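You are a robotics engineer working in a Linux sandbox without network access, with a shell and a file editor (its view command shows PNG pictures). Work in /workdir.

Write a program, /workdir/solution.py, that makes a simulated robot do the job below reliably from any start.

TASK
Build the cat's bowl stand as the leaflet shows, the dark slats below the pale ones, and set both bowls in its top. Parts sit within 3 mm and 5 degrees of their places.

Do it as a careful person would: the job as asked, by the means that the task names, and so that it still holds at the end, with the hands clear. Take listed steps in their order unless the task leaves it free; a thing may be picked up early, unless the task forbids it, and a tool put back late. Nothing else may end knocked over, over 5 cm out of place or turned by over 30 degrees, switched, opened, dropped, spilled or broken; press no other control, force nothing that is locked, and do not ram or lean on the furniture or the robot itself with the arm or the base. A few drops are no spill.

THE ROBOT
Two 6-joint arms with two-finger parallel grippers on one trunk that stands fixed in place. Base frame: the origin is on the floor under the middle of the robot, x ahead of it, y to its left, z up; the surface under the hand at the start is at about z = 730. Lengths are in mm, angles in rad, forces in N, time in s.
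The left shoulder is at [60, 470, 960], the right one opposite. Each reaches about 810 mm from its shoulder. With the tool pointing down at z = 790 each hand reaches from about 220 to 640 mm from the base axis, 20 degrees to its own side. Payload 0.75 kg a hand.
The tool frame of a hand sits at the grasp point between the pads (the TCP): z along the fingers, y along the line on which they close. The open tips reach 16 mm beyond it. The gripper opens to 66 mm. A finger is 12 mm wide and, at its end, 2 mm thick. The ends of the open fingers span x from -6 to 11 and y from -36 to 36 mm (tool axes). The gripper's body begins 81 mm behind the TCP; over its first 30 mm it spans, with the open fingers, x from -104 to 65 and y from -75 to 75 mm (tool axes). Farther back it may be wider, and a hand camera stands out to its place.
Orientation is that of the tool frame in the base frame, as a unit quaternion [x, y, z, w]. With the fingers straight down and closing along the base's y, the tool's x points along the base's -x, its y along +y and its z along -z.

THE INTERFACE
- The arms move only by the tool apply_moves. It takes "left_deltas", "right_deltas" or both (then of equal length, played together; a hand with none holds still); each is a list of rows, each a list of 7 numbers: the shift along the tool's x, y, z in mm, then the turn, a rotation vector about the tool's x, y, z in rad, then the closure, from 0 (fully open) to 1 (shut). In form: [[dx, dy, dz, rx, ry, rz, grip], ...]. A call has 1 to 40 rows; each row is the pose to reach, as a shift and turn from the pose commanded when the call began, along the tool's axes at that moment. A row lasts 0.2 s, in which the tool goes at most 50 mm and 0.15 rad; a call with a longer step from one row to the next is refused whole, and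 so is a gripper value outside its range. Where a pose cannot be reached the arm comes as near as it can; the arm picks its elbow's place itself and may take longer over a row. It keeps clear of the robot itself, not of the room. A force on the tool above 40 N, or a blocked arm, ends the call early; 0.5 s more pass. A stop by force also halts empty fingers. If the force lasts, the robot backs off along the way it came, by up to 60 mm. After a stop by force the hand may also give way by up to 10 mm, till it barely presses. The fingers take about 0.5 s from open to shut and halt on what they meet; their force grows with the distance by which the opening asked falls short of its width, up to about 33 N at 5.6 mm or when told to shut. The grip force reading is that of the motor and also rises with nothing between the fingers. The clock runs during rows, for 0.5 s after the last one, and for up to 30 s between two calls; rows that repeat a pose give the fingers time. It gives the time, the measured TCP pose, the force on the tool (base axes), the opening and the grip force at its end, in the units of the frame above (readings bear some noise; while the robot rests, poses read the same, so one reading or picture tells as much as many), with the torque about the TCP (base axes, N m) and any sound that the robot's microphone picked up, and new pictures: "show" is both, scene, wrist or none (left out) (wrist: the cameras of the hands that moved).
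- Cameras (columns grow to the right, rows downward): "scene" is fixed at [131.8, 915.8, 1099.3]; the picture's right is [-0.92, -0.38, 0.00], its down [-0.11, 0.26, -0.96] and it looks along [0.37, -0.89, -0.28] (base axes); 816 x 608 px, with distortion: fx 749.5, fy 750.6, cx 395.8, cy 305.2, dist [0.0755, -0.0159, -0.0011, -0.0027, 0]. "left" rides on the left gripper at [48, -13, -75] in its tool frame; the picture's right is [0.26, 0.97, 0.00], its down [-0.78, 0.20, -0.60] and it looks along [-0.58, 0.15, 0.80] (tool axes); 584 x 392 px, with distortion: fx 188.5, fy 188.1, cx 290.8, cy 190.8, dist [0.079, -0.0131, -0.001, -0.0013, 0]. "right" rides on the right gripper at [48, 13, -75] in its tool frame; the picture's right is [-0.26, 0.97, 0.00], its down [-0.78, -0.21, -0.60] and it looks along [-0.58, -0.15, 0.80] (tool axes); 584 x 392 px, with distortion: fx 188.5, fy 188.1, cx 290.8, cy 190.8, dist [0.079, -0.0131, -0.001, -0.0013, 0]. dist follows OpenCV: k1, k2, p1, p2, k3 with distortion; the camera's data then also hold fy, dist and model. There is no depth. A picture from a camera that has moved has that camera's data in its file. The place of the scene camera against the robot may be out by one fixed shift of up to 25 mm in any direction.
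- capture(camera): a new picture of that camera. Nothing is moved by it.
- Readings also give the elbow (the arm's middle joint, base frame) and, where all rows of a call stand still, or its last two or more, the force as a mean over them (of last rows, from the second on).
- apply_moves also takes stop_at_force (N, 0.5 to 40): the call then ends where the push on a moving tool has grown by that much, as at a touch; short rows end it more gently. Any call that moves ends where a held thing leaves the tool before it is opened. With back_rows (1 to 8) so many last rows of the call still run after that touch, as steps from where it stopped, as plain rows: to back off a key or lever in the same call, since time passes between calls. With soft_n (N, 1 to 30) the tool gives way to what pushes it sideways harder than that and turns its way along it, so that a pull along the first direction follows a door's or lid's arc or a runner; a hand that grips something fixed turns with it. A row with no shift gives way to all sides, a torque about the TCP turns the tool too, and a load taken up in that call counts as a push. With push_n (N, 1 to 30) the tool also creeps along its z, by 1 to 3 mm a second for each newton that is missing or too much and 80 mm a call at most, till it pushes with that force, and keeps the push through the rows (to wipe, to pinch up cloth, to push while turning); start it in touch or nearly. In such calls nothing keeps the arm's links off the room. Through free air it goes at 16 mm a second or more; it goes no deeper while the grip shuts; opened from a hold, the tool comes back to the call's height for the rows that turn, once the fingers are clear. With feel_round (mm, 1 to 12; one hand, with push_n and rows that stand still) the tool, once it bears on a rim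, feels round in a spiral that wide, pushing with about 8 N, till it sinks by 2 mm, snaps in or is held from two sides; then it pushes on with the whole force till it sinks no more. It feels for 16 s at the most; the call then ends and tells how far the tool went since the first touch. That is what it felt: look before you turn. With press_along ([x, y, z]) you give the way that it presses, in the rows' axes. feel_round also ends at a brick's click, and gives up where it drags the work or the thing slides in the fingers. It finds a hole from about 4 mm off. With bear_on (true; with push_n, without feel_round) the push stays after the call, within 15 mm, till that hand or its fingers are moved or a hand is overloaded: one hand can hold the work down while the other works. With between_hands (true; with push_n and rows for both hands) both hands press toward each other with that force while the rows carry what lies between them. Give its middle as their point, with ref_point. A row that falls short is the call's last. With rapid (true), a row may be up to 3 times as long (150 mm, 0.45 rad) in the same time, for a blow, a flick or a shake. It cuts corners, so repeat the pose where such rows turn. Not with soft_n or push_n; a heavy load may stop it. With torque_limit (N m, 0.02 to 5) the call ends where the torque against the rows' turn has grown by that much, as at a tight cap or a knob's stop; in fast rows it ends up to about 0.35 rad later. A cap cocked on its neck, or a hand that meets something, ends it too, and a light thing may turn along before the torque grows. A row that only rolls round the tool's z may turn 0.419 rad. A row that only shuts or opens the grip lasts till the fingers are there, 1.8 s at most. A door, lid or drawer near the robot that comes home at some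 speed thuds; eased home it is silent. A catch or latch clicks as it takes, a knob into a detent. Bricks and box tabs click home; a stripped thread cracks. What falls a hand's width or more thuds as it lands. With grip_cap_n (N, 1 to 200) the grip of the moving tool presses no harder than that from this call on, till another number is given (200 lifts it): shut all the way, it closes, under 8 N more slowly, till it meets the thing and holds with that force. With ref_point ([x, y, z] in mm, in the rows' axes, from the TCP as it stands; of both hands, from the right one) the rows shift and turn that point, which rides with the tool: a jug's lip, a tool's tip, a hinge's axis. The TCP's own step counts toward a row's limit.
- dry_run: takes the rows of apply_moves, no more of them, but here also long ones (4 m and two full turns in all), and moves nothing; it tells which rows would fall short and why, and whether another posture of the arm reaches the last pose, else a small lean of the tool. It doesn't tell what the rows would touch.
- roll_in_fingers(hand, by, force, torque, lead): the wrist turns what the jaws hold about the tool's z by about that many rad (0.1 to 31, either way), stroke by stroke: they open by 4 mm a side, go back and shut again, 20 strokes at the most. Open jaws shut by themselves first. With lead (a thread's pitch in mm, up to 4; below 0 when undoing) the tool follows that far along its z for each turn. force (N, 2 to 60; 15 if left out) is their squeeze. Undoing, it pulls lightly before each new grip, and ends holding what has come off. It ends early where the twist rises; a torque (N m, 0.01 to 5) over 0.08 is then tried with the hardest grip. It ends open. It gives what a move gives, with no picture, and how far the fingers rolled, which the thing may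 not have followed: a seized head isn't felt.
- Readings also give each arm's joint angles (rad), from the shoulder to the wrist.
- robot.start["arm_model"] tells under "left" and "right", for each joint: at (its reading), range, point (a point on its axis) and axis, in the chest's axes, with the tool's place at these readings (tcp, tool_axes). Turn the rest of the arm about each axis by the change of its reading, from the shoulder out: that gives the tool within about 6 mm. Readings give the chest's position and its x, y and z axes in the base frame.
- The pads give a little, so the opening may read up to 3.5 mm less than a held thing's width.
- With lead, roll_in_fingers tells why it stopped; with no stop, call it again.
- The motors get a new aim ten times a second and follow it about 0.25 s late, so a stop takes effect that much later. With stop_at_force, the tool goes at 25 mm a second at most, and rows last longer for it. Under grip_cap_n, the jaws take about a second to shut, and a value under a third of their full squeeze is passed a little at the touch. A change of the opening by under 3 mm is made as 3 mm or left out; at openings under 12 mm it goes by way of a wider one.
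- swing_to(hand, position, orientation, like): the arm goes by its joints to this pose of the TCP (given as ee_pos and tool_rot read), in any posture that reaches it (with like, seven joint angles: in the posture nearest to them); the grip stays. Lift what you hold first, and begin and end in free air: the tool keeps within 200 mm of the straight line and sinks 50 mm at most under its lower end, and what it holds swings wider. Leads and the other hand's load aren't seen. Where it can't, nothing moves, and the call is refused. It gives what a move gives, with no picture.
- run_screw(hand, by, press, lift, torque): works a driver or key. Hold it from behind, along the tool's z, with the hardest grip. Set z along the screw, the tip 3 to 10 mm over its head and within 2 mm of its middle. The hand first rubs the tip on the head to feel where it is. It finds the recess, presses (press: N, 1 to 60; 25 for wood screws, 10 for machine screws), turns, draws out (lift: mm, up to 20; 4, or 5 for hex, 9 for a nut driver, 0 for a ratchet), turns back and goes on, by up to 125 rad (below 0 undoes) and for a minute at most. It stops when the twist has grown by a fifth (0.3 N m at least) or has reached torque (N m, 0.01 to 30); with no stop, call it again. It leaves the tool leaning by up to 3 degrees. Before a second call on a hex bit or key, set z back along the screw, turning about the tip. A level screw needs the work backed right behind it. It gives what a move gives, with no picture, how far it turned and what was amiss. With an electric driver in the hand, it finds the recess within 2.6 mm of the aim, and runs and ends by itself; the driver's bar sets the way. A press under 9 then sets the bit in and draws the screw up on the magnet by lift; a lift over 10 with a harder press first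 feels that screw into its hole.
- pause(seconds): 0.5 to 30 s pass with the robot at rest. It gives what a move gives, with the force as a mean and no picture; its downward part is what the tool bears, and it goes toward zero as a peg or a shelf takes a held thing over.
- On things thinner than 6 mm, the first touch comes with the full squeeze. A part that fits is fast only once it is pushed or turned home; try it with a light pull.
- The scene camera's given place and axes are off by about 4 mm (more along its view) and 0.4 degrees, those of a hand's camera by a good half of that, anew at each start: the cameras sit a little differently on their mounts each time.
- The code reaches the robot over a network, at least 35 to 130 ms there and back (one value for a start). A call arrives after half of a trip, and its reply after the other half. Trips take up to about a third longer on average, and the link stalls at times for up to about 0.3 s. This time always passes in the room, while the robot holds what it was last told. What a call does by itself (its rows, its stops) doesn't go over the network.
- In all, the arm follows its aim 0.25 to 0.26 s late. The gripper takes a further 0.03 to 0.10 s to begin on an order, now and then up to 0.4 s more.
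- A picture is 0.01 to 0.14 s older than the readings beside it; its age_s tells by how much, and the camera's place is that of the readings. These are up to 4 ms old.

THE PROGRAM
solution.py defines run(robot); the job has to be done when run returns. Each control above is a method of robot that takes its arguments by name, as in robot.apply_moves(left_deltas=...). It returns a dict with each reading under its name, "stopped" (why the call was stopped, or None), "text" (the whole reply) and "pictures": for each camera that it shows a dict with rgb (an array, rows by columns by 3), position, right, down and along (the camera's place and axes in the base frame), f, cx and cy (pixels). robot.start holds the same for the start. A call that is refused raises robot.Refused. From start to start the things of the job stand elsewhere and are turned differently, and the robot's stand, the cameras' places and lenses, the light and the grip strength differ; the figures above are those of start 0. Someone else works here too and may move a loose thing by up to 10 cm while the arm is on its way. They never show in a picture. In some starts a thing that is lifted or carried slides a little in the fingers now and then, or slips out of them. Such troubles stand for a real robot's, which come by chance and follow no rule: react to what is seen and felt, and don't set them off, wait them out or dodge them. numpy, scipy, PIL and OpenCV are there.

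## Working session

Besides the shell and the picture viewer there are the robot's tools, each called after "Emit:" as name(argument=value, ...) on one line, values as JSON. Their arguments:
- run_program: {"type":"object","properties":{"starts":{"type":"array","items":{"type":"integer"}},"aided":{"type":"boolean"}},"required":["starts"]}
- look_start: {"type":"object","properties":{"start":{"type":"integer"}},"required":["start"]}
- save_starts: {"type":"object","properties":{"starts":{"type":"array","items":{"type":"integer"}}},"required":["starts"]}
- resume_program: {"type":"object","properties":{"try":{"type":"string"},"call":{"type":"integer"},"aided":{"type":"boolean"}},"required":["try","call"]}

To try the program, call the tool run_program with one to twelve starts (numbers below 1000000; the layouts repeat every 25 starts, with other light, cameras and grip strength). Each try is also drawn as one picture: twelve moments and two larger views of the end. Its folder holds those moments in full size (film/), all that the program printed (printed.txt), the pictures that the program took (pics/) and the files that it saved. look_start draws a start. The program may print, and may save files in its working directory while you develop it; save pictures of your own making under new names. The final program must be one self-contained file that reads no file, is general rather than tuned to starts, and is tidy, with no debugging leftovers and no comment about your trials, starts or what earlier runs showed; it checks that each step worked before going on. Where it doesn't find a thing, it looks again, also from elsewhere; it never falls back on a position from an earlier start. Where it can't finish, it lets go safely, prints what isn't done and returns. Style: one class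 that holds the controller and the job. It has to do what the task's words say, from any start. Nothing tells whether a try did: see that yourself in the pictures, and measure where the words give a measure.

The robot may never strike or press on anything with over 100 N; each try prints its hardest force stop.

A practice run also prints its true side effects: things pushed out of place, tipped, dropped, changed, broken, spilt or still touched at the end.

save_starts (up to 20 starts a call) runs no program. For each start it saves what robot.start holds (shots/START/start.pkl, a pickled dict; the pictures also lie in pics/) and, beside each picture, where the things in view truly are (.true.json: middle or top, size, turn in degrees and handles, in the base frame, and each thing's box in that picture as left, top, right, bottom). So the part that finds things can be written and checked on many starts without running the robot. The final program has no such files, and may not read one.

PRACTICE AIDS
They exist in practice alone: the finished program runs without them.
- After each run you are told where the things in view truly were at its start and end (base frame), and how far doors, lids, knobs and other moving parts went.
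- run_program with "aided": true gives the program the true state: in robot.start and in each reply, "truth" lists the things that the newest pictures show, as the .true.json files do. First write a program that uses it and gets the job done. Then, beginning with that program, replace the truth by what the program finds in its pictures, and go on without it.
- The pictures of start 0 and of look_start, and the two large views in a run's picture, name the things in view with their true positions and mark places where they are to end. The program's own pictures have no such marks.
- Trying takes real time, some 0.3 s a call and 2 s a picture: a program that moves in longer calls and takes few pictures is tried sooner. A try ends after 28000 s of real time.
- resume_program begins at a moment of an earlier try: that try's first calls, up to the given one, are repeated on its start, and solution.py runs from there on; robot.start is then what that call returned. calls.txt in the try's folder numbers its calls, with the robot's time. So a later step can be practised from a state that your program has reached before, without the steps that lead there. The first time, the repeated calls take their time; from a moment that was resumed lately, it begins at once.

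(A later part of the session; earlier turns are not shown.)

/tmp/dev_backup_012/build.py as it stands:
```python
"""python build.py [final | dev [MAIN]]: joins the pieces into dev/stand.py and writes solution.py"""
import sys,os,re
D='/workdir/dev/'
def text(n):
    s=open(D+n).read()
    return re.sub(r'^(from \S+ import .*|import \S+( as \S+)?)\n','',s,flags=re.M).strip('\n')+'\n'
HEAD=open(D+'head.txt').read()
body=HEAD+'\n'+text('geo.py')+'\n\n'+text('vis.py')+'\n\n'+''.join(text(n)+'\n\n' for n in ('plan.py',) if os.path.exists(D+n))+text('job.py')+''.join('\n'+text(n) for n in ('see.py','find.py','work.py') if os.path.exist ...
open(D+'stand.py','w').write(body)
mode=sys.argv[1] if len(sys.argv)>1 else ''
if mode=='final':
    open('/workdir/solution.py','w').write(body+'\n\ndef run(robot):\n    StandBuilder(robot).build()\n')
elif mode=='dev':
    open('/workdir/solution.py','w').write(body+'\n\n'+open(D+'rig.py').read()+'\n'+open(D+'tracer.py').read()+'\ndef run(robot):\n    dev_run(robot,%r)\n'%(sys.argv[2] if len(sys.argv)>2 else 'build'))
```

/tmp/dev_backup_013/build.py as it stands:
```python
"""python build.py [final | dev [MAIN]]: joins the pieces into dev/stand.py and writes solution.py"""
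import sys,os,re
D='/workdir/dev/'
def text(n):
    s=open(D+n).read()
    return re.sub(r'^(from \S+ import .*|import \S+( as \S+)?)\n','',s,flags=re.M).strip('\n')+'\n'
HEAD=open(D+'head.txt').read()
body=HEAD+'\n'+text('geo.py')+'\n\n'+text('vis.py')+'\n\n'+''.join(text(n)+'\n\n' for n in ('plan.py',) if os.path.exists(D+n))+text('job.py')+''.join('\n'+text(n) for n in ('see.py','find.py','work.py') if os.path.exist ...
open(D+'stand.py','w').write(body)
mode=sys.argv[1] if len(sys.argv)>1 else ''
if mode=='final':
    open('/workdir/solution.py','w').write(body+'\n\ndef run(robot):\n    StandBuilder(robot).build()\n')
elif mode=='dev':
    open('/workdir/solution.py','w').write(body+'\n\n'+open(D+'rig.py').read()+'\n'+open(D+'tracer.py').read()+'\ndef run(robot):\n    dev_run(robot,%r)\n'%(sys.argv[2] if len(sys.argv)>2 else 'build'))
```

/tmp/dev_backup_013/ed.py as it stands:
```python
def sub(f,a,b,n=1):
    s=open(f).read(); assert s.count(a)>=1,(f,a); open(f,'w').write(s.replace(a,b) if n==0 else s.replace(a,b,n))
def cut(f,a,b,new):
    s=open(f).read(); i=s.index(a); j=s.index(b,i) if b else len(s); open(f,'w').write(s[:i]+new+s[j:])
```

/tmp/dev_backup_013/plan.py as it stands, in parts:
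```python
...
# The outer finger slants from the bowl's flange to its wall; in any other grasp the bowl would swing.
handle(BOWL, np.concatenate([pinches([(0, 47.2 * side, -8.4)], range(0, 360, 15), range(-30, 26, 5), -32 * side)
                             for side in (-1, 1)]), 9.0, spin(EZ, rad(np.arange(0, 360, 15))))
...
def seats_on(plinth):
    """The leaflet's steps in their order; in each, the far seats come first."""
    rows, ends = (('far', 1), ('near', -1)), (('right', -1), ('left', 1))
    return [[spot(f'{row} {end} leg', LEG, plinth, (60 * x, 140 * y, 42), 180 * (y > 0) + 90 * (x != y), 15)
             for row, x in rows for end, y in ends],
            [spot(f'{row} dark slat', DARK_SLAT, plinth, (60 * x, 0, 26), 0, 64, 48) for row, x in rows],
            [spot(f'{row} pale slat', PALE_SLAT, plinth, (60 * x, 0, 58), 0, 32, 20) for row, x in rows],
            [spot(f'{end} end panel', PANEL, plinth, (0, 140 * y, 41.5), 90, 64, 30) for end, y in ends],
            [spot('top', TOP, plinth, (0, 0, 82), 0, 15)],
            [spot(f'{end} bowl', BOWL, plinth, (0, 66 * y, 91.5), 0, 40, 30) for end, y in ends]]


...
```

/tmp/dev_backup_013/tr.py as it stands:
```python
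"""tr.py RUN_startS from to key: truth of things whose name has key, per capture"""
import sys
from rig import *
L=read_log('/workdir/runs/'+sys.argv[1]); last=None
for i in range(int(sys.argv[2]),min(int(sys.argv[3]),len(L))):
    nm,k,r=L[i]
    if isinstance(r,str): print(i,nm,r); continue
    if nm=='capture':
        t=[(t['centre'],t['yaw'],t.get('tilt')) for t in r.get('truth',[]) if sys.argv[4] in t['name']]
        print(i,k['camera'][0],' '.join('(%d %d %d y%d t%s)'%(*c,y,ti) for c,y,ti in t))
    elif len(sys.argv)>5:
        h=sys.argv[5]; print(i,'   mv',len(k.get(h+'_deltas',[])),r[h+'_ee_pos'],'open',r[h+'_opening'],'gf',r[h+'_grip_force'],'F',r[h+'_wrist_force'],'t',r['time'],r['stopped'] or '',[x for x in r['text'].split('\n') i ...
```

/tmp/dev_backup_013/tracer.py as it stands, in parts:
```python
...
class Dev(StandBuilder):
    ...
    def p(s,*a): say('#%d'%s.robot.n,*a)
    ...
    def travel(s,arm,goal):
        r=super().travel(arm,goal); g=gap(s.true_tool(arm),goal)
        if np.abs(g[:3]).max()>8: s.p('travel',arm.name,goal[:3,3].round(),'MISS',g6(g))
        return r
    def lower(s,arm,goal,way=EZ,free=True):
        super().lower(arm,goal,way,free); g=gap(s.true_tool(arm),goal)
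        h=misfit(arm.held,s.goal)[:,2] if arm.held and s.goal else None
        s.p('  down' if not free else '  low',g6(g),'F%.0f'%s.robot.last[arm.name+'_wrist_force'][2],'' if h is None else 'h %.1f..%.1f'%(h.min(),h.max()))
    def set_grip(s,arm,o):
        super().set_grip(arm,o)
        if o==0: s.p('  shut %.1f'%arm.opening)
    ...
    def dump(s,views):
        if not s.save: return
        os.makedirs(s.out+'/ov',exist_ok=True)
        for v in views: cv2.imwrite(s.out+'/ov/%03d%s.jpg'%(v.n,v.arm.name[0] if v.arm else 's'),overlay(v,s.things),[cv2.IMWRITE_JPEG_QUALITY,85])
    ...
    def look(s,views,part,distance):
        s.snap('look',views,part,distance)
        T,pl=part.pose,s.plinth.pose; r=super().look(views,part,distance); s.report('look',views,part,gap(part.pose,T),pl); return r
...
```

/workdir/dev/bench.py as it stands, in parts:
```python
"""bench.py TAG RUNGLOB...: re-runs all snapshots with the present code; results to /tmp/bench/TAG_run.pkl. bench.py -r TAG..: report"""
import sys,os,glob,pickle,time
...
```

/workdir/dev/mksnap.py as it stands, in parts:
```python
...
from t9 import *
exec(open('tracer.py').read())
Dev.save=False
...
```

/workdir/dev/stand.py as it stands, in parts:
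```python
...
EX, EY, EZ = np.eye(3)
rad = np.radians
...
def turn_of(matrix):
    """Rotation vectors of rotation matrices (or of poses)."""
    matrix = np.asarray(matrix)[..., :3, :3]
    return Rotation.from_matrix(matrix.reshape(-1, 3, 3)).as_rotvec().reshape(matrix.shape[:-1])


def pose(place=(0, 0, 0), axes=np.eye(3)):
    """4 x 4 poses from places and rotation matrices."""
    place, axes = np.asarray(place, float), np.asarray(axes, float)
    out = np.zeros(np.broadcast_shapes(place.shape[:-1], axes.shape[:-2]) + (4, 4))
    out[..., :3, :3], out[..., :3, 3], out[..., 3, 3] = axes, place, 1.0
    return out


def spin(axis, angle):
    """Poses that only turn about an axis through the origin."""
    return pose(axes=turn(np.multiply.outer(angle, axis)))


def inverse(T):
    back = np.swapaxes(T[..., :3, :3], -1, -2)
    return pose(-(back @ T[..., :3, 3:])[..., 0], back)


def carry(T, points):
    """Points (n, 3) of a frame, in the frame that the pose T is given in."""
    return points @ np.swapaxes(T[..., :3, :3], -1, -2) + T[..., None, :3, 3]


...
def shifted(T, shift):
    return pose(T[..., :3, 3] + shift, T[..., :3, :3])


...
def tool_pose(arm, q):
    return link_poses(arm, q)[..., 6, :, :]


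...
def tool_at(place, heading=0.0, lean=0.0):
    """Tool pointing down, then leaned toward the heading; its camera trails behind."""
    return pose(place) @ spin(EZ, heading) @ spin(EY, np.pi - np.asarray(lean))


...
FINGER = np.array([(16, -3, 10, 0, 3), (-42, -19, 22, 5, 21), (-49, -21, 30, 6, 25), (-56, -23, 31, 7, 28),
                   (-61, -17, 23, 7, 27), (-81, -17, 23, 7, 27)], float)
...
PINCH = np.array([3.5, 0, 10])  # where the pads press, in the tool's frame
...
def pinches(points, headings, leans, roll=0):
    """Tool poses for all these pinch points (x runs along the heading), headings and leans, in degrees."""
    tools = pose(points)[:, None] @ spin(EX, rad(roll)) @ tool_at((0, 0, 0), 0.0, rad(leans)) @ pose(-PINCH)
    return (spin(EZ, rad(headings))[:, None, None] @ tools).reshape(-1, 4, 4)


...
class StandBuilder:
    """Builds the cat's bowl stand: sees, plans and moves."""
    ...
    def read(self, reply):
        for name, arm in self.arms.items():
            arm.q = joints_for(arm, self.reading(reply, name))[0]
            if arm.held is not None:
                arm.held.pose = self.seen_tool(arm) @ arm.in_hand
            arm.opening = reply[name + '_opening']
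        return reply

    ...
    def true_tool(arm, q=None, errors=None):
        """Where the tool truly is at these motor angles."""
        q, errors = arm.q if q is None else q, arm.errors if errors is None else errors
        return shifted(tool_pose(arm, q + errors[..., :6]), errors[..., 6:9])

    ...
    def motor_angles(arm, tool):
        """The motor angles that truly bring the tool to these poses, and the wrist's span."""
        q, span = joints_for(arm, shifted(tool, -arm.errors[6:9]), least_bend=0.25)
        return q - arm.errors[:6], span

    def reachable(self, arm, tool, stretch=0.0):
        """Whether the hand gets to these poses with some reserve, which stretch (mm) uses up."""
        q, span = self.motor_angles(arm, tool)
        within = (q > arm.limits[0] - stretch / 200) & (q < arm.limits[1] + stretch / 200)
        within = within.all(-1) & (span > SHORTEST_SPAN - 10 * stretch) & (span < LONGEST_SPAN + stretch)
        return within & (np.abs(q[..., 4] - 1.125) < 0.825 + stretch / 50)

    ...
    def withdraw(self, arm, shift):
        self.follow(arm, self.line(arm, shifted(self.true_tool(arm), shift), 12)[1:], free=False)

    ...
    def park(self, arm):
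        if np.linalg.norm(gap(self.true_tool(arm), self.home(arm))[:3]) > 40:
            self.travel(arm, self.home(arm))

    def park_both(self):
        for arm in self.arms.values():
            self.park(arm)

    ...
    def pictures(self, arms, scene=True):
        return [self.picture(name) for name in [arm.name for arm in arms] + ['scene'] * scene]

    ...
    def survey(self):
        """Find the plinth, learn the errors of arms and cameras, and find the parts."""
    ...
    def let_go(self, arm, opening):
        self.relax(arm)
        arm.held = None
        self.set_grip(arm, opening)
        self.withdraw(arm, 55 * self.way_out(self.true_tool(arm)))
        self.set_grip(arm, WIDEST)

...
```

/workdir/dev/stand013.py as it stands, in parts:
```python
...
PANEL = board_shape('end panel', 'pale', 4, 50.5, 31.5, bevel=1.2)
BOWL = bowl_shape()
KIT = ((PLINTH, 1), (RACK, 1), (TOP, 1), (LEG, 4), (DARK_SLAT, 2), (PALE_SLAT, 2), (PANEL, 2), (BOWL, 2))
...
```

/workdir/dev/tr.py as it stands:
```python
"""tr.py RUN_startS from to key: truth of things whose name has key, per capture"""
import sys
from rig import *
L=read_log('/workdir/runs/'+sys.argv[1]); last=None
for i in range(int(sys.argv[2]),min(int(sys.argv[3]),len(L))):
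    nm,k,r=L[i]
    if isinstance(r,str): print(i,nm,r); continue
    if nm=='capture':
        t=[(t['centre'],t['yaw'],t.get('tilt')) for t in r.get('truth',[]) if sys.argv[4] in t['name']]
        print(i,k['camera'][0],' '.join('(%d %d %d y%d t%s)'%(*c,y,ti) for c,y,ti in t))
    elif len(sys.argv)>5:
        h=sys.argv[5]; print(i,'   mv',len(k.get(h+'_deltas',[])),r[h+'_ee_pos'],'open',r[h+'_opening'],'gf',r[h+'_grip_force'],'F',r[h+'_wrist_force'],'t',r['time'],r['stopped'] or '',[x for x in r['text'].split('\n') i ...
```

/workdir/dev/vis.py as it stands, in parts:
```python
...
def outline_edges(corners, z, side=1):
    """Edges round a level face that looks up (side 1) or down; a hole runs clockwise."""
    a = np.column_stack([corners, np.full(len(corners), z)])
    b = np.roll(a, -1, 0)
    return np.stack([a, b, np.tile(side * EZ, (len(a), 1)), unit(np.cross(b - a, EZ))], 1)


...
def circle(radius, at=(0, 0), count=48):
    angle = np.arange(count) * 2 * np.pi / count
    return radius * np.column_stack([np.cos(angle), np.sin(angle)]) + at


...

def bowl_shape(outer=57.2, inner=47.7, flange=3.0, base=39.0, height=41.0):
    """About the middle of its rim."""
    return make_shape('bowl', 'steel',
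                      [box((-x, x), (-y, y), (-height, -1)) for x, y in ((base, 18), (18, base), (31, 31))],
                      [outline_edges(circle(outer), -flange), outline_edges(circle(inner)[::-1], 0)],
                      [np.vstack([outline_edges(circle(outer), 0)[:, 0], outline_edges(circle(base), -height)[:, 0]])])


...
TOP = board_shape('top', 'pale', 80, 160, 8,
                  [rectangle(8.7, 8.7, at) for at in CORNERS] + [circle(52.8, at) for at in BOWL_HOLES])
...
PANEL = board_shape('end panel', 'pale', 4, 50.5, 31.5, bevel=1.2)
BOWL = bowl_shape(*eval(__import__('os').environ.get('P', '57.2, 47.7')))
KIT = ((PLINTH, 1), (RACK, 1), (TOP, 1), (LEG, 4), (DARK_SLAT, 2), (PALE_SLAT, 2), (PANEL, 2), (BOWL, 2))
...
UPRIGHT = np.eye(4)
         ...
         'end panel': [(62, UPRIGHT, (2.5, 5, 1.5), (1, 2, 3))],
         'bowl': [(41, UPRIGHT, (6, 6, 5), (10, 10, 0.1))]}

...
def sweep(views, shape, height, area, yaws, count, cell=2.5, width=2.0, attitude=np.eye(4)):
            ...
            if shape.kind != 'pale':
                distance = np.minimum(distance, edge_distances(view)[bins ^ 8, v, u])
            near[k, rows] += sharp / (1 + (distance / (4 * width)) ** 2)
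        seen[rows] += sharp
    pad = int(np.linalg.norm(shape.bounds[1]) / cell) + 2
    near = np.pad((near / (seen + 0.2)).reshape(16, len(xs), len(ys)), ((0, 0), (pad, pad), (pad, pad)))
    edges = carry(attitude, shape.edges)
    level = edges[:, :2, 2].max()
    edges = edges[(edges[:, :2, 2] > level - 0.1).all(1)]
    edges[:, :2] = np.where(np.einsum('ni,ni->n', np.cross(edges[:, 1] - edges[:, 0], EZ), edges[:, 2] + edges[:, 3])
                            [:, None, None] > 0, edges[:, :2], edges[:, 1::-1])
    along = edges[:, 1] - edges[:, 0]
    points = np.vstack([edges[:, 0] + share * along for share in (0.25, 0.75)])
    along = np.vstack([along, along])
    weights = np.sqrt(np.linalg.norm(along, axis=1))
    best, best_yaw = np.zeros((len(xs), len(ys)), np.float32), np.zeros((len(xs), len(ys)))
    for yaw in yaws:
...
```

```bash
cd /workdir/dev; python - <<'E'
from ed import *
sub('vis.py',"BOWL = bowl_shape(*eval(__import__('os').environ.get('P', '57.2, 47.7')))",'BOWL = bowl_shape()')
sub('vis.py','def bowl_shape(outer=57.2, inner=47.7, flange=3.0, base=39.0, height=41.0):\n    """About the middle of its rim."""','def bowl_shape(outer=57.3, inner=47.8, bead=1.4, base=39.0, height=39.0):\n    """About the middle of its flange, round which a bead runs."""')
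sub('vis.py','circle(outer), -flange)','circle(outer), bead)')
sub('vis.py','[np.vstack([outline_edges(circle(outer), 0)[:, 0]','[np.vstack([outline_edges(circle(outer), bead)[:, 0]')
sub('vis.py',"'bowl': [(41, UPRIGHT","'bowl': [(40.5, UPRIGHT")
sub('vis.py',"> level - 0.1).all(1)]","> level - 2).all(1)]")
sub('plan.py','(0, 47.2 * side, -8.4)','(0, 47.2 * side, -8.0)')
sub('plan.py','(0, 66 * y, 91.5)','(0, 66 * y, 91)')
sub('bench.py','-19.5*','-18*'); sub('tracer.py','-19.5*','-18*')
E
awk -F'[# ]' '$2>=68 && $2<=200' ../runs/013_start32/trace.txt | cut -c1-150 | grep -vE ' low ' | head -60; python tr.py 013_start32 73 84 leg left | cut -c1-170; python tr.py 013_start25 496 504 panel left | cut -c1-170;
```

```text
#70   look rs 0.74 n=[153  16] [-0.6 1.0 -0.5|0.5 1.0 0.9]
#70   GROOVES turned
#70 PICK leg [427.  29. 791.] right [ 0.  0. 19.] h0/l37 cost 1.5 open 41 for far right leg
#73   look rs 0.75 n=[160  21] [1.0 -0.4 -0.8|-0.6 -0.1 1.2]
#76   down [0.2 -0.3 1.2|0.1 -0.1 -0.2] F2 
#77   shut 27.0
#79   watch r 0.42 n=[122] [-0.7 -0.4 0.8|1.1 0.7 0.3] ERR[ 1.8 -0.1 27.3]
#79 PUT far right leg [639. -76. 797.] h0/l38
#82   watch rs 0.40 n=[122  32] [0.0 -0.1 0.1|0.1 1.1 0.1] goal [0.8 1.0 42.2|0.5 0.7 -0.2] ERR[ 1.8 -1.  26.7]
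#86   watch rs 0.40 n=[123  32] [-0.4 -0.0 0.1|-0.1 0.8 0.0] goal [2.3 -0.3 35.4|-0.1 0.6 0.1] ERR[ 2.2 -0.3 26.9]
#88   watch r 0.45 n=[117] [0.2 -0.1 0.2|0.2 1.0 -0.0] goal [3.0 -0.6 26.5|-0.1 0.5 -0.2] ERR[ 3.  -0.6 25.9]
#89   down [5.7 -0.3 18.6|0.4 -1.7 -0.1] F15 h 25.3..26.4
#91   GUESS merit was -8.5 [-0.1 -0.5 -12.7|0.1 3.1 -2.1]
#91   watch rs 0.49 n=[103  50] [10.1 -0.3 8.0|-0.0 6.0 -0.2] goal [3.8 -0.5 13.9|0.3 4.0 0.0] PLINTH [0.7 -0.4 0.2|0.0 0.1 0.1] ERR[ 1.8 -0.5 15.2]
#94   GUESS merit was 0.1 [-0.4 -0.4 -11.9|-0.3 -0.9 -2.2]
#94   watch rs 0.61 n=[108  49] [8.2 -0.0 8.2|-0.1 -2.0 -0.2] goal [2.3 1.4 23.8|0.6 2.4 0.4]
#96   GUESS merit was 15.1 [0.2 -0.5 -3.9|-0.1 0.4 -1.7]
#96   watch r 0.75 n=[111] [2.5 -0.3 2.3|0.4 -0.2 0.1] goal [-1.4 0.7 13.8|-0.3 0.1 -0.5]
#97   down [2.3 -0.6 5.9|0.3 -0.8 0.2] F9 h 12.8..13.3
#99   watch rs 0.68 n=[140  35] [1.3 -0.5 -2.0|1.0 2.6 0.5] goal [0.6 0.3 14.2|-0.0 1.7 -0.7]
#102   watch rs 0.69 n=[145  38] [-0.1 -0.0 0.0|0.1 0.2 -0.1] goal [-0.4 1.7 35.2|0.1 2.2 -0.5]
#104   GUESS merit was 27.8 [0.8 -0.6 0.4|-0.3 -1.5 -2.0]
#104   watch r 0.71 n=[125] [-0.4 0.0 -0.0|-0.3 -0.9 -0.3] goal [-0.8 -2.1 17.8|0.1 -0.4 -0.1]
#105   down [1.6 1.1 6.9|0.2 -0.6 0.2] F6 h 13.8..14.2
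#107   watch rs 0.68 n=[145  32] [0.9 -0.1 -1.1|0.3 1.8 0.2] goal [0.6 -0.0 14.6|0.0 1.2 0.0]
#108 TROUBLE the far right leg does not go in
#109   shut 15.2
#109 SETDOWN leg
#110 travel right [425.  28. 849.] MISS [5.8 0.8 10.2|0.5 -1.2 0.4]
#111   down [1.5 -0.9 -1.6|-0.4 -0.1 0.1] F7 
#126   GUESS merit was -182.6 [-15.7 -8.5 -18.3|4.0 66.1 -5.2]
#126   look llrrs 0.53 n=[179  85 191 111  17] [-18.7 -6.9 -15.5|4.7 65.9 -5.4] ?leg[373  73] 0.11/346 ERR[11.2 -2.   5. ]
#126 FORGET leg [410.  22. 774.] 0.53
#126 TROUBLE the leg is not where it was
#163 FORGET leg [373.  71. 787.] 0.17
#163 FORGET leg [360.  45. 744.] 0.43
#163 FOUND  MISSING [('leg', 2)]
#163 PICK leg [373. -30. 789.] right [-10.   0.  19.] h-42/l52 cost 4.9 open 41 for far right leg
#166   look rs 0.74 n=[108  58] [-0.1 0.2 0.7|-0.3 -0.2 0.5]
#169   down [0.1 0.0 0.1|-0.1 -0.0 0.2] F2 
#170   shut 27.0
#172   watch r 0.75 n=[72] [-0.5 0.2 0.3|0.4 0.1 -0.8]
#172 PUT rack [428. -44. 790.] h89/l52
#176   GUESS merit was 14.8 [0.0 0.3 -0.1|-0.6 0.1 0.0]
#176   watch rs 0.84 n=[75 12] [-0.4 -0.2 0.4|-0.0 2.0 0.6] goal [2.0 -1.7 41.0|-2.2 0.5 -0.9] ERR[-1.1  3.6  0.9]
#178   watch r 0.72 n=[79] [0.1 -0.1 0.3|-0.2 -0.1 -0.2] goal [0.1 -1.8 21.7|-0.0 0.1 -0.1] bias 1.1
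#179   down [-0.0 0.7 1.0|0.3 0.1 -0.0] F1 h 8.0..8.2
#181   GUESS merit was 19.0 [-0.1 0.1 -0.0|-0.6 0.1 0.5]
#181   watch rs 0.70 n=[88 15] [-0.1 0.2 0.0|-0.5 2.5 0.2] goal [0.2 0.4 8.1|-2.4 0.6 0.2] PLINTH [-0.0 0.7 -0.0|0.0 -0.0 -0.0]
#182   down [0.8 0.7 3.3|0.4 0.4 -0.2] F5 h 1.3..1.6
#188   GUESS merit was 24.8 [-0.4 -0.3 0.1|-0.1 0.5 1.1]
#188   look rs 0.78 n=[100  15] [-0.1 0.7 0.6|0.2 1.0 0.7] goal [-0.1 0.7 0.6|0.2 1.0 0.7]
#188 PICK leg [428. -43. 791.] right [ 0.  0. 19.] h0/l36 cost 1.1 open 41 for far right leg
#191   GUESS merit was 41.0 [-0.0 0.1 0.1|0.1 -0.0 0.4]
#191   look rs 0.75 n=[135  17] [1.5 -0.6 -0.8|-0.0 -1.2 -0.4]
#194   down [-0.7 -0.1 -0.8|-0.2 0.1 0.3] F1 
#195   shut 27.4
#197   watch r 0.69 n=[151] [-0.2 0.1 -0.1|0.1 0.7 -0.3]
#197 PUT far right leg [639. -75. 797.] h0/l38
#200   watch rs 0.69 n=[152  28] [0.1 0.1 0.0|-0.1 0.1 -0.0] goal [0.4 -0.7 39.3|0.1 0.1 0.2]
73 s (369 122 789 y-60 t0) (355 71 789 y-40 t0) (409 27 790 y-179 t0) (355 -32 789 y-42 t0)
74    mv 0 [311.9, 402.6, 996.9] open 65.9 gf 0.0 F [2.2, 0.1, -0.4] t 156.8  []
75    mv 0 [311.8, 402.6, 996.9] open 65.9 gf 0.1 F [2.3, 0.6, 0.7] t 158.7  []
76    mv 0 [311.7, 402.7, 997.0] open 65.9 gf 0.0 F [0.8, -0.6, -0.4] t 160.7  []
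77    mv 0 [311.6, 402.7, 997.0] open 65.9 gf 0.1 F [1.3, -1.0, 0.0] t 161.6  []
78    mv 0 [311.6, 402.7, 997.0] open 65.9 gf 0.1 F [1.5, -2.4, -1.3] t 163.2  []
79 r (369 122 789 y-60 t0) (355 71 789 y-40 t0) (410 26 802 y-179 t1) (355 -32 789 y-42 t0)
80    mv 0 [311.3, 402.9, 997.2] open 65.9 gf 0.0 F [1.8, -0.2, -0.5] t 168.3  []
81 r (369 122 789 y-60 t0) (355 71 789 y-40 t0) (619 -76 812 y-180 t1) (355 -32 789 y-42 t0)
82 s (369 122 789 y-60 t0) (355 71 789 y-40 t0) (619 -76 812 y-180 t1) (355 -32 789 y-42 t0)
83    mv 0 [311.3, 402.9, 997.3] open 65.9 gf 0.0 F [1.9, 0.2, -0.7] t 170.9  []
496    mv 0 [298.1, 408.9, 999.6] open 65.8 gf 0.0 F [2.2, -0.3, 0.5] t 803.4  []
497    mv 0 [298.0, 408.9, 999.6] open 65.8 gf 0.0 F [2.6, -0.8, 0.7] t 805.4  []
498    mv 0 [298.0, 408.9, 999.6] open 65.8 gf 0.0 F [2.2, -0.1, -0.5] t 806.4  []
499    mv 0 [297.7, 409.0, 999.6] open 65.8 gf 0.1 F [1.0, -0.6, -0.7] t 808.0  []
500 r (411 24 821 y-90 t5) (575 480 774 y0 t0)
501    mv 0 [297.4, 409.0, 999.7] open 65.8 gf 0.1 F [0.7, -0.8, -0.2] t 814.8  []
502 r (560 -78 877 y180 t3) (575 480 774 y0 t0)
503 s (560 -78 877 y180 t3) (575 480 774 y0 t0)
```

```bash
cd /workdir/dev; python build.py; for s in 25 28 29 30 31 33; do echo == $s; grep -A9 'PICK top' ../runs/013_start$s/trace.txt | grep -E 'PICK top|shut|watch r |watch l |down|PUT' | cut -c1-130 | head -8; done; python tr.py 013_start33 504 513 top left | cut -c1-170; python - <<'E'
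from stand import *
for lean in (0,15,21,24,27,30,35):
  for depth in (-2,0,2):
    out=[]
    for off in np.arange(-8,8.1,.5):
        g=pinches([(off,0,depth)],[0],[lean])[0]
        z=np.linspace(16,-30,93); P=[]
        for k in (1,2): P.append(np.column_stack([np.interp(-z,-FINGER[:,0],FINGER[:,k]),0*z,z]))
        P=np.vstack(P); rec=np.interp(-P[:,2],-FINGER[:,0],FINGER[:,3]); W=carry(g,P); m=np.abs(W[:,2])<=8
        w=(13.2+W[:,0]**2/105.6-rec)[m]; out.append((2*w.max(),off,W[m][w.argmax()]))
    b=min(out,key=lambda o:o[0]); z0=out[16]
    print(lean,depth,'best off %.1f open %.1f at %s | at 0: open %.1f contact %s'%(b[1],b[0],b[2].round(),z0[0],z0[2].round()))
E
```

```text
== 25
#544 PICK top [552. 354. 768.] left [ 0.  0. -2.] h-89/l35 cost 1.1 open 42 for top
#550   down [-0.3 0.5 -0.8|-0.0 0.2 0.1] F1 
#551   shut 29.9
#553   watch l 0.79 n=[116] [0.1 0.2 -0.5|0.2 -0.2 0.1]
#553 PUT top [595.  56. 837.] h0/l35
== 28
#404 PICK top [528. 361. 768.] left [ 0.  0. -2.] h-89/l35 cost 1.1 open 42 for top
#410   down [0.2 0.6 0.8|0.2 0.2 -0.2] F2 
#411   shut 29.7
#413   watch l 0.86 n=[109] [-0.0 0.4 -0.3|0.1 0.0 -0.2]
#413 PUT top [571.  64. 837.] h0/l36
== 29
#492 PICK top [552. 376. 768.] left [ 0.  0. -2.] h-90/l35 cost 1.1 open 42 for top
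#498   down [1.4 -0.0 0.8|0.0 -0.1 0.2] F2 
#499   shut 29.6
#501   watch l 0.83 n=[114] [0.2 0.4 -0.1|0.0 -0.1 -0.2]
#501 PUT top [590.  79. 837.] h0/l35
== 30
#458 PICK top [458. 370. 769.] left [ 0.  0. -2.] h-89/l17 cost 0.9 open 42 for top
#464   down [-0.4 0.2 -0.1|0.1 0.1 -0.1] F1 
#465   shut 29.3
#467   watch l 0.92 n=[110] [0.5 -0.1 -0.6|0.2 0.0 0.2]
#467 PUT top [499.  71. 837.] h0/l18
== 31
#476 PICK top [527. 372. 768.] left [ 0.  0. -2.] h-90/l35 cost 1.1 open 42 for top
#482   down [0.8 -0.8 0.9|-0.2 0.3 0.0] F2 
#483   shut 29.8
#485   watch l 0.78 n=[139] [-0.3 0.1 0.5|0.1 -0.1 0.0]
#485 PUT top [567.  73. 837.] h0/l36
== 33
#498 PICK top [530. 389. 769.] left [ 0.  0. -2.] h-90/l35 cost 1.1 open 42 for top
#504   down [1.1 -0.2 0.4|0.2 0.1 0.1] F2 
#505   shut 30.1
#507   watch l 0.04 n=[126] [-0.3 0.1 0.1|-0.9 0.6 0.3] ERR[-0.4 -0.7  4.7]
#507 PUT top [570.  91. 837.] h0/l36
#526 PICK top [531. 386. 769.] left [ 0.  0. -2.] h-90/l35 cost 1.1 open 42 for top
#532   down [2.8 -0.1 1.3|0.1 -0.3 -0.1] F3 
#533   shut 30.1
504    mv 7 [518.6, 357.1, 773.4] open 41.9 gf 0.1 F [-4.2, 0.3, 1.5] t 830.8  []
505    mv 1 [519.0, 357.2, 772.8] open 30.1 gf 20.8 F [-3.9, 0.8, 2.6] t 831.9  []
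506    mv 5 [517.6, 357.7, 808.3] open 29.8 gf 21.4 F [0.2, -0.5, -5.5] t 833.6  []
507 l (521 360 800 y1 t25)
508    mv 38 [559.3, 63.8, 879.3] open 29.4 gf 21.2 F [-0.4, -1.3, 0.5] t 842.3  []
509    mv 0 [559.0, 64.0, 877.6] open 29.4 gf 20.7 F [-0.1, 0.1, -0.4] t 846.9  []
510 l (557 61 871 y90 t16)
511 r (557 61 871 y90 t16)
512 s (557 61 871 y90 t16)
0 -2 best off 0.0 open 27.2 at [ 6.  0. -8.] | at 0: open 27.2 contact [ 6.  0. -8.]
0 0 best off 0.0 open 27.2 at [ 6.  0. -6.] | at 0: open 27.2 contact [ 6.  0. -6.]
0 2 best off 0.0 open 27.2 at [ 6.  0. -4.] | at 0: open 27.2 contact [ 6.  0. -4.]
15 -2 best off -1.0 open 27.3 at [ 7.  0. -6.] | at 0: open 27.6 contact [ 8.  0. -6.]
15 0 best off -1.5 open 27.2 at [ 6.  0. -4.] | at 0: open 27.6 contact [ 8.  0. -4.]
15 2 best off -1.5 open 27.2 at [ 6.  0. -2.] | at 0: open 27.6 contact [ 8.  0. -2.]
21 -2 best off -0.5 open 27.5 at [-16.   0.   8.] | at 0: open 27.7 contact [ 8.  0. -5.]
21 0 best off -0.5 open 27.5 at [ 8.  0. -3.] | at 0: open 27.7 contact [ 8.  0. -3.]
21 2 best off -1.0 open 27.4 at [ 7.  0. -1.] | at 0: open 27.7 contact [ 8.  0. -1.]
24 -2 best off 0.0 open 27.7 at [ 8.  0. -5.] | at 0: open 27.7 contact [ 8.  0. -5.]
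24 0 best off -0.5 open 27.6 at [ 8.  0. -3.] | at 0: open 27.7 contact [ 8.  0. -3.]
24 2 best off -1.0 open 27.5 at [-15.   0.   8.] | at 0: open 27.7 contact [ 8.  0. -1.]
27 -2 best off 0.5 open 27.9 at [-17.   0.   8.] | at 0: open 28.3 contact [-17.   0.   8.]
27 0 best off 0.0 open 27.8 at [ 9.  0. -2.] | at 0: open 27.8 contact [ 9.  0. -2.]
27 2 best off -0.5 open 27.6 at [ 8.  0. -0.] | at 0: open 27.8 contact [ 9.  0. -0.]
30 -2 best off 1.5 open 28.3 at [10.  0. -4.] | at 0: open 29.0 contact [-19.   0.   8.]
30 0 best off 0.5 open 28.0 at [-17.   0.   8.] | at 0: open 28.3 contact [-17.   0.   8.]
30 2 best off 0.0 open 27.8 at [9. 0. 0.] | at 0: open 27.8 contact [9. 0. 0.]
35 -2 best off 2.5 open 28.8 at [11.  0. -3.] | at 0: open 30.6 contact [-22.   0.   8.]
35 0 best off 1.5 open 28.4 at [10.  0. -1.] | at 0: open 29.4 contact [-19.   0.   8.]
35 2 best off 0.5 open 28.1 at [-17.   0.   8.] | at 0: open 28.4 contact [-17.   0.   8.]
```

```bash
cd /workdir/dev; python - <<'E'
from ed import *
sub('build.py',"open(D+'tracer.py').read()+","open(D+'tracer.py').read()+(open(D+sys.argv[3]).read() if len(sys.argv)>3 else '')+")
E
cat > exp3.py <<'E'

def exp_top(s):
    s.save=False; s.survey(); arm=s.arms['left']; top=next(b for b in s.things if b.shape is TOP); R=s.robot
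    def tilt():
        t=[t for t in R.capture(camera='left').get('truth',[]) if t['name']=='stand top']
        return '%d/%d'%(t[0]['tilt'],t[0]['centre'][2]) if t else '?'
    s.park(s.arms['right'])
    for lean,off,depth in [(l,o,d) for d in (-2,1) for l in (24,33) for o in (0,-3,-6,3)]:
        G=pinches([(0,0,0)],[0,180],[0])
        tw=top.pose@TOP.twins
        opts=[t@pose([0,0,0])@pinches([(off,0,depth)],[0],[lean])[0] for t in tw]
        k=min(range(4),key=lambda k:opts[k][1,2]+5*opts[k][2,2]); top.pose=tw[k]; grasp=inverse(top.pose)@opts[k]
        s.travel(arm,shifted(top.pose@grasp,50*EZ)); StandBuilder.look(s,s.pictures([arm],False),top,4)
        s.set_grip(arm,42); tool=arm.bias@top.pose@grasp
        StandBuilder.lower(s,arm,shifted(tool,26*EZ)); StandBuilder.lower(s,arm,tool,free=False)
        StandBuilder.set_grip(s,arm,0); o=arm.opening; e=(inverse(arm.bias@top.pose)@s.true_tool(arm)@pose(PINCH))[:3,3]; gf=R.last['left_grip_force']
        s.withdraw(arm,18*EZ); out=[tilt()]
        for cap in (16,12,9,7):
            if out[-1][0] not in '01': break
            R.apply_moves(left_deltas=[[0,0,0,0,0,0,1]]*4,grip_cap_n=cap); out.append('%d(%d):'%(cap,R.last['left_grip_force'])); out.append(tilt())
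        s.p('lean',lean,'off',off,'depth',depth,'real',e.round(1),'shut',o,'gf',gf,' '.join(out))
        StandBuilder.lower(s,arm,tool,free=False); R.apply_moves(left_deltas=[[0,0,0,0,0,0,1]],grip_cap_n=200); s.let_go(arm,42)
    s.park_both()
    arm=s.arms['right']; rng=np.random.default_rng(int(R.start['left_ee_pos'][0]*10)); rows=[]
    for _ in range(4000):
        T=tool_at(rng.uniform((200,-450,760),(460,250,1000)),rng.uniform(-np.pi,np.pi),rad(rng.uniform(-65,65)))@spin(EX,rng.choice([0,0,-.55,.55]))
        w=T[:3,3]-200*T[:3,2]
        if not s.reachable(arm,T) or w[0]>240 or T[2,2]>-.4: continue
        q=s.motor_angles(arm,T)[0]; P=inverse(arm.command)@tool_pose(arm,np.linspace(arm.q,q,9)[1:])
        try: t=R.dry_run(right_deltas=np.column_stack([P[:,:3,3],turn_of(P),np.zeros(8)]).tolist())['text']
        except R.Refused as e: t='REF '+str(e)
        rows.append((q,t))
        if len(rows)>=200: break
    pickle.dump((rows,{k:getattr(arm,k) for k in('shoulder','upper','fore','tool')}),open('dry.pkl','wb'))
Dev.exp_top=exp_top
E
python build.py dev exp_top exp3.py
```

```text
(no output)
```

Emit:
run_program(starts=[33,28], aided=true)

```text
start 33: the program ran to its end; ended at 339 s after 253 calls; force stops 1, the hardest at 40 N; side effects: stand board is still touched; stand top is still touched; picture: runs/014_start33/film.png
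truly, at the start (base frame, mm): grooved leg middle [378.0, 210.0, 789.0], turned 111.0 degrees; grooved leg middle [353.0, 22.0, 789.0], turned -21.0 degrees; grooved leg middle [453.0, 128.0, 789.0], turned -91.0 degrees; grooved leg middle [345.0, -68.0, 789.0], turned 83.0 degrees; dark side slat middle [515.0, -138.0, 758.0], turned 0.0 degrees; dark side slat middle [515.0, -206.0, 758.0], turned 0.0 degrees; pale side slat middle [515.0, -172.0, 758.0], turned 0.0 degrees; pale side slat middle [515.0, -240.0, 758.0], turned 0.0 degrees; end panel middle [435.0, 480.0, 774.0], turned 0.0 degrees; end panel middle [575.0, 480.0, 774.0], turned 0.0 degrees; stand top middle [520.0, 360.0, 768.0], turned 0.0 degrees; cat bowl middle [440.0, -323.0, 763.0], turned -90.0 degrees; cat bowl middle [590.0, -323.0, 763.0], turned -90.0 degrees; stand plinth middle [560.0, 62.0, 753.0], turned -90.0 degrees; bowl stand job board middle [595.0, 62.0, 745.0], turned -90.0 degrees
truly, at the end (base frame, mm): grooved leg middle [378.0, 210.0, 789.0], turned 111.0 degrees; grooved leg middle [353.0, 22.0, 789.0], turned -21.0 degrees; grooved leg middle [453.0, 128.0, 789.0], turned -91.0 degrees; grooved leg middle [345.0, -68.0, 789.0], turned 83.0 degrees; dark side slat middle [515.0, -138.0, 758.0], turned 0.0 degrees; dark side slat middle [515.0, -206.0, 758.0], turned 0.0 degrees; pale side slat middle [515.0, -172.0, 758.0], turned 0.0 degrees; pale side slat middle [515.0, -240.0, 758.0], turned 0.0 degrees; end panel middle [435.0, 480.0, 774.0], turned 0.0 degrees; end panel middle [575.0, 480.0, 774.0], turned 0.0 degrees; stand top middle [535.0, 364.0, 769.0], turned 1.0 degrees; cat bowl middle [440.0, -323.0, 763.0], turned -90.0 degrees; cat bowl middle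 [590.0, -323.0, 763.0], turned -90.0 degrees; stand plinth middle [560.0, 62.0, 753.0], turned -90.0 degrees; bowl stand job board middle [595.0, 62.0, 745.0], turned -90.0 degrees; bowl stand leaflet middle [766.0, 62.0, 875.0], turned -90.0 degrees

    raise Trouble(f'the {arm.name} hand was stopped: {reply["stopped"] or "out of reach"}')
<run_path>.Trouble: the left hand was stopped: stopped in row 1 (left hand): the force on the tool passed its limit at 40 N (the readings are from after the stop); the commanded pose is now the measured one

start 28: the program ran to its end; ended at 535 s after 577 calls; force stops 0; side effects: none; picture: runs/014_start28/film.png
truly, at the start (base frame, mm): grooved leg middle [342.0, 157.0, 789.0], turned 168.0 degrees; grooved leg middle [389.0, 239.0, 789.0], turned -46.0 degrees; grooved leg middle [450.0, 212.0, 789.0], turned 5.0 degrees; grooved leg middle [553.0, -316.0, 789.0], turned 91.0 degrees; dark side slat middle [515.0, -138.0, 758.0], turned 0.0 degrees; dark side slat middle [515.0, -206.0, 758.0], turned 0.0 degrees; pale side slat middle [515.0, -172.0, 758.0], turned 0.0 degrees; pale side slat middle [366.0, -131.0, 758.0], turned 89.0 degrees; end panel middle [435.0, 480.0, 774.0], turned 0.0 degrees; end panel middle [575.0, 480.0, 774.0], turned 0.0 degrees; stand top middle [520.0, 360.0, 768.0], turned 0.0 degrees; cat bowl middle [428.0, -396.0, 762.0], turned 69.0 degrees; cat bowl middle [674.0, -305.0, 763.0], turned -124.0 degrees; stand plinth middle [560.0, 62.0, 753.0], turned -90.0 degrees; bowl stand job board middle [595.0, 62.0, 745.0], turned -90.0 degrees
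truly, at the end (base frame, mm): grooved leg middle [342.0, 157.0, 789.0], turned 168.0 degrees; grooved leg middle [389.0, 239.0, 789.0], turned -46.0 degrees; grooved leg middle [450.0, 212.0, 789.0], turned 5.0 degrees; grooved leg middle [553.0, -316.0, 789.0], turned 91.0 degrees; dark side slat middle [515.0, -138.0, 758.0], turned 0.0 degrees; dark side slat middle [515.0, -206.0, 758.0], turned 0.0 degrees; pale side slat middle [515.0, -172.0, 758.0], turned 0.0 degrees; pale side slat middle [366.0, -131.0, 758.0], turned 89.0 degrees; end panel middle [435.0, 480.0, 774.0], turned 0.0 degrees; end panel middle [575.0, 480.0, 774.0], turned 0.0 degrees; stand top middle [536.0, 372.0, 768.0], turned -1.0 degrees; cat bowl middle [428.0, -396.0, 762.0], turned 69.0 degrees; cat bowl middle [674.0, -305.0, 763.0], turned -124.0 degrees; scrap tray middle [612.0, -450.0, 741.0], turned -90.0 degrees
```

```bash
cd /workdir/dev; grep -v '^  ' ../runs/014_start33/trace.txt | cut -c1-160; grep -v '^  ' ../runs/014_start28/trace.txt | cut -c1-160; python tr.py 014_start33 236 254 top left | cut -c1-200
```

```text
#41 FOUND 15 MISSING []
#58 lean 24 off 0 depth -2 real [ 1.  -1.2 -2.8] shut 30.1 gf 21.0 14/780 16(20): 14/780 12(12): 15/780 9(8): 16/781 7(8): 16/781
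#76 lean 24 off -3 depth -2 real [-2.6  0.2 -2.2] shut 29.4 gf 20.9 0/782 16(20): 0/783 12(12): 3/783
#98 lean 24 off -6 depth -2 real [-3.9 -0.9 -2.7] shut 30.1 gf 20.7 0/783 16(21): 0/783 12(13): 0/784 9(8): 0/784 7(9): 0/784
#120 lean 24 off 3 depth -2 real [ 3.7 -0.6 -2.5] shut 31.3 gf 21.9 13/779 16(21): 15/780 12(13): 16/780 9(8): 17/781 7(9): 17/781
#142 lean 33 off 0 depth -2 real [-0.1  1.7 -1.5] shut 30.4 gf 21.4 14/779 16(21): 14/779 12(12): 15/780 9(8): 15/780 7(8): 16/780
#164 lean 33 off -3 depth -2 real [-1.5  3.1 -0.9] shut 30.1 gf 21.2 14/780 16(21): 14/780 12(13): 14/781 9(8): 16/781 7(8): 16/781
#186 lean 33 off -6 depth -2 real [-4.4  0.3  0. ] shut 29.8 gf 21.1 1/781 16(20): 1/781 12(12): 15/779 9(8): 15/780 7(8): 16/780
#208 lean 33 off 3 depth -2 real [ 3.2  0.8 -1.5] shut 31.9 gf 21.0 14/779 16(21): 14/779 12(12): 15/779 9(9): 15/779 7(6): 16/780
#230 lean 24 off 0 depth 1 real [ 0.4 -4.7 -1.2] shut 29.8 gf 21.7 13/780 16(20): 13/780 12(12): 15/781 9(8): 16/782 7(8): 17/782
#250 lean 24 off -3 depth 1 real [-3.1  0.5  5.3] shut 29.4 gf 21.0 0/783 16(21): 0/783 12(13): 0/785 9(8): 2/785
Traceback (most recent call last):
<run_path>.Trouble: the left hand was stopped: stopped in row 1 (left hand): the force on the tool passed its limit at 40 N (the readings are from after the sto

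real 396 s cpu 24 undone ['far right leg', 'far left leg', 'near right leg', 'near left leg', 'far dark slat', 'near dark slat', 'far pale slat', 'near pale sla
#41 FOUND 15 MISSING []
#58 lean 24 off 0 depth -2 real [-0.1 -1.1 -2.9] shut 29.4 gf 33.4 0/783 16(17): 0/784 12(13): 0/784 9(10): 0/785 7(7): 0/785
#74 lean 24 off -3 depth -2 real [-3.9 -0.3 -2.4] shut 30.3 gf 32.8 0/783 16(17): 7/783
#96 lean 24 off -6 depth -2 real [-6.5 -0.9 -3.9] shut 31.5 gf 33.0 0/782 16(16): 0/785 12(13): 0/785 9(9): 1/785 7(5): 14/781
#118 lean 24 off 3 depth -2 real [ 2.5 -0.4 -3. ] shut 30.0 gf 32.9 0/784 16(17): 14/782 12(13): 15/783 9(10): 16/783 7(7): 18/783
#140 lean 33 off 0 depth -2 real [-0.5  3.9 -0.3] shut 29.4 gf 33.0 1/782 16(17): 1/783 12(13): 1/783 9(10): 1/784 7(6): 1/784
#162 lean 33 off -3 depth -2 real [-2.3  2.5 -1.5] shut 30.0 gf 33.1 0/782 16(17): 1/782 12(13): 1/782 9(9): 0/783 7(6): 12/780
#184 lean 33 off -6 depth -2 real [-4.   3.2 -1.7] shut 30.6 gf 33.1 0/782 16(17): 0/782 12(13): 0/783 9(10): 1/783 7(6): 2/783
#206 lean 33 off 3 depth -2 real [ 2.2  2.4 -1.8] shut 29.7 gf 32.5 0/782 16(17): 0/783 12(13): 17/781 9(9): 17/781 7(7): 18/781
#228 lean 24 off 0 depth 1 real [ 0.1 -0.2  0.8] shut 29.4 gf 32.7 1/783 16(17): 0/784 12(13): 0/785 9(10): 0/785 7(7): 20/783
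#244 lean 24 off -3 depth 1 real [-2.7  0.1  1.2] shut 30.0 gf 32.7 0/783 16(16): 5/783
#266 lean 24 off -6 depth 1 real [-6.6 -0.8  0.1] shut 31.5 gf 32.7 0/783 16(17): 12/781 12(13): 12/781 9(10): 13/782 7(7): 14/783
#288 lean 24 off 3 depth 1 real [2.6 0.6 0.2] shut 30.0 gf 33.2 0/782 16(17): 16/781 12(13): 16/782 9(9): 17/782 7(7): 18/782
#310 lean 33 off 0 depth 1 real [0.1 2.2 1.1] shut 29.4 gf 33.1 1/782 16(17): 1/782 12(13): 1/783 9(10): 0/783 7(7): 1/783
#326 lean 33 off -3 depth 1 real [-2.7  3.5  1. ] shut 30.0 gf 33.1 1/781 16(17): 4/781
#348 lean 33 off -6 depth 1 real [-5.6  1.5  1.9] shut 31.2 gf 33.3 1/781 16(17): 12/781 12(13): 12/781 9(10): 12/781 7(6): 12/781
#370 lean 33 off 3 depth 1 real [3.  3.4 1.9] shut 30.3 gf 33.1 11/779 16(17): 14/779 12(13): 15/779 9(10): 16/780 7(7): 17/780
real 573 s cpu 28 undone ['far right leg', 'far left leg', 'near right leg', 'near left leg', 'far dark slat', 'near dark slat', 'far pale slat', 'near pale sla
236    mv 1 [533.7, 361.8, 833.7] open 65.4 gf 0.0 F [-0.8, -0.6, -2.1] t 320.1  []
237    mv 9 [530.7, 363.4, 823.4] open 65.4 gf 0.0 F [1.6, 0.2, 1.5] t 322.8  []
238 l (534 360 768 y1 t0)
239    mv 1 [530.0, 363.4, 821.2] open 41.5 gf 0.2 F [-1.9, -0.5, 0.7] t 324.2  []
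240    mv 6 [531.5, 360.6, 797.7] open 41.5 gf 0.1 F [0.6, 0.8, 1.6] t 326.0  []
241    mv 7 [532.7, 360.5, 777.3] open 42.2 gf 1.1 F [-1.5, 2.1, 8.2] t 328.0  []
242    mv 1 [531.9, 360.3, 776.9] open 29.4 gf 21.0 F [-2.1, 2.5, 14.9] t 329.0  []
243    mv 3 [531.4, 360.1, 791.4] open 29.4 gf 21.1 F [0.1, -0.4, -5.1] t 330.2  []
244 l (533 360 783 y1 t0)
245    mv 4 [531.8, 360.0, 792.1] open 29.4 gf 21.2 F [1.2, -0.1, -5.5] t 331.8  []
246 l (534 360 783 y1 t0)
247    mv 4 [532.1, 359.9, 793.2] open 29.8 gf 13.4 F [2.9, 0.4, -4.4] t 333.3  []
248 l (534 360 785 y1 t0)
249    mv 4 [532.8, 360.2, 793.9] open 29.8 gf 8.8 F [1.5, -0.5, -5.4] t 334.9  []
250 l (535 361 785 y1 t2)
251    mv 6 [531.5, 360.8, 777.0] open 29.8 gf 9.3 F [-4.9, 2.4, 10.7] t 336.8  []
252    mv 1 [531.9, 360.6, 777.0] open 29.4 gf 20.2 F [-5.2, 1.8, 12.0] t 338.1  []
253    mv 1 [532.9, 362.6, 777.2] open 29.4 gf 20.6 F [-0.3, 0.1, -0.1] t 339.1 stopped in row 1 (left hand): the force on the tool passed its limit at 40 N (the readings are from after the stop); the
```

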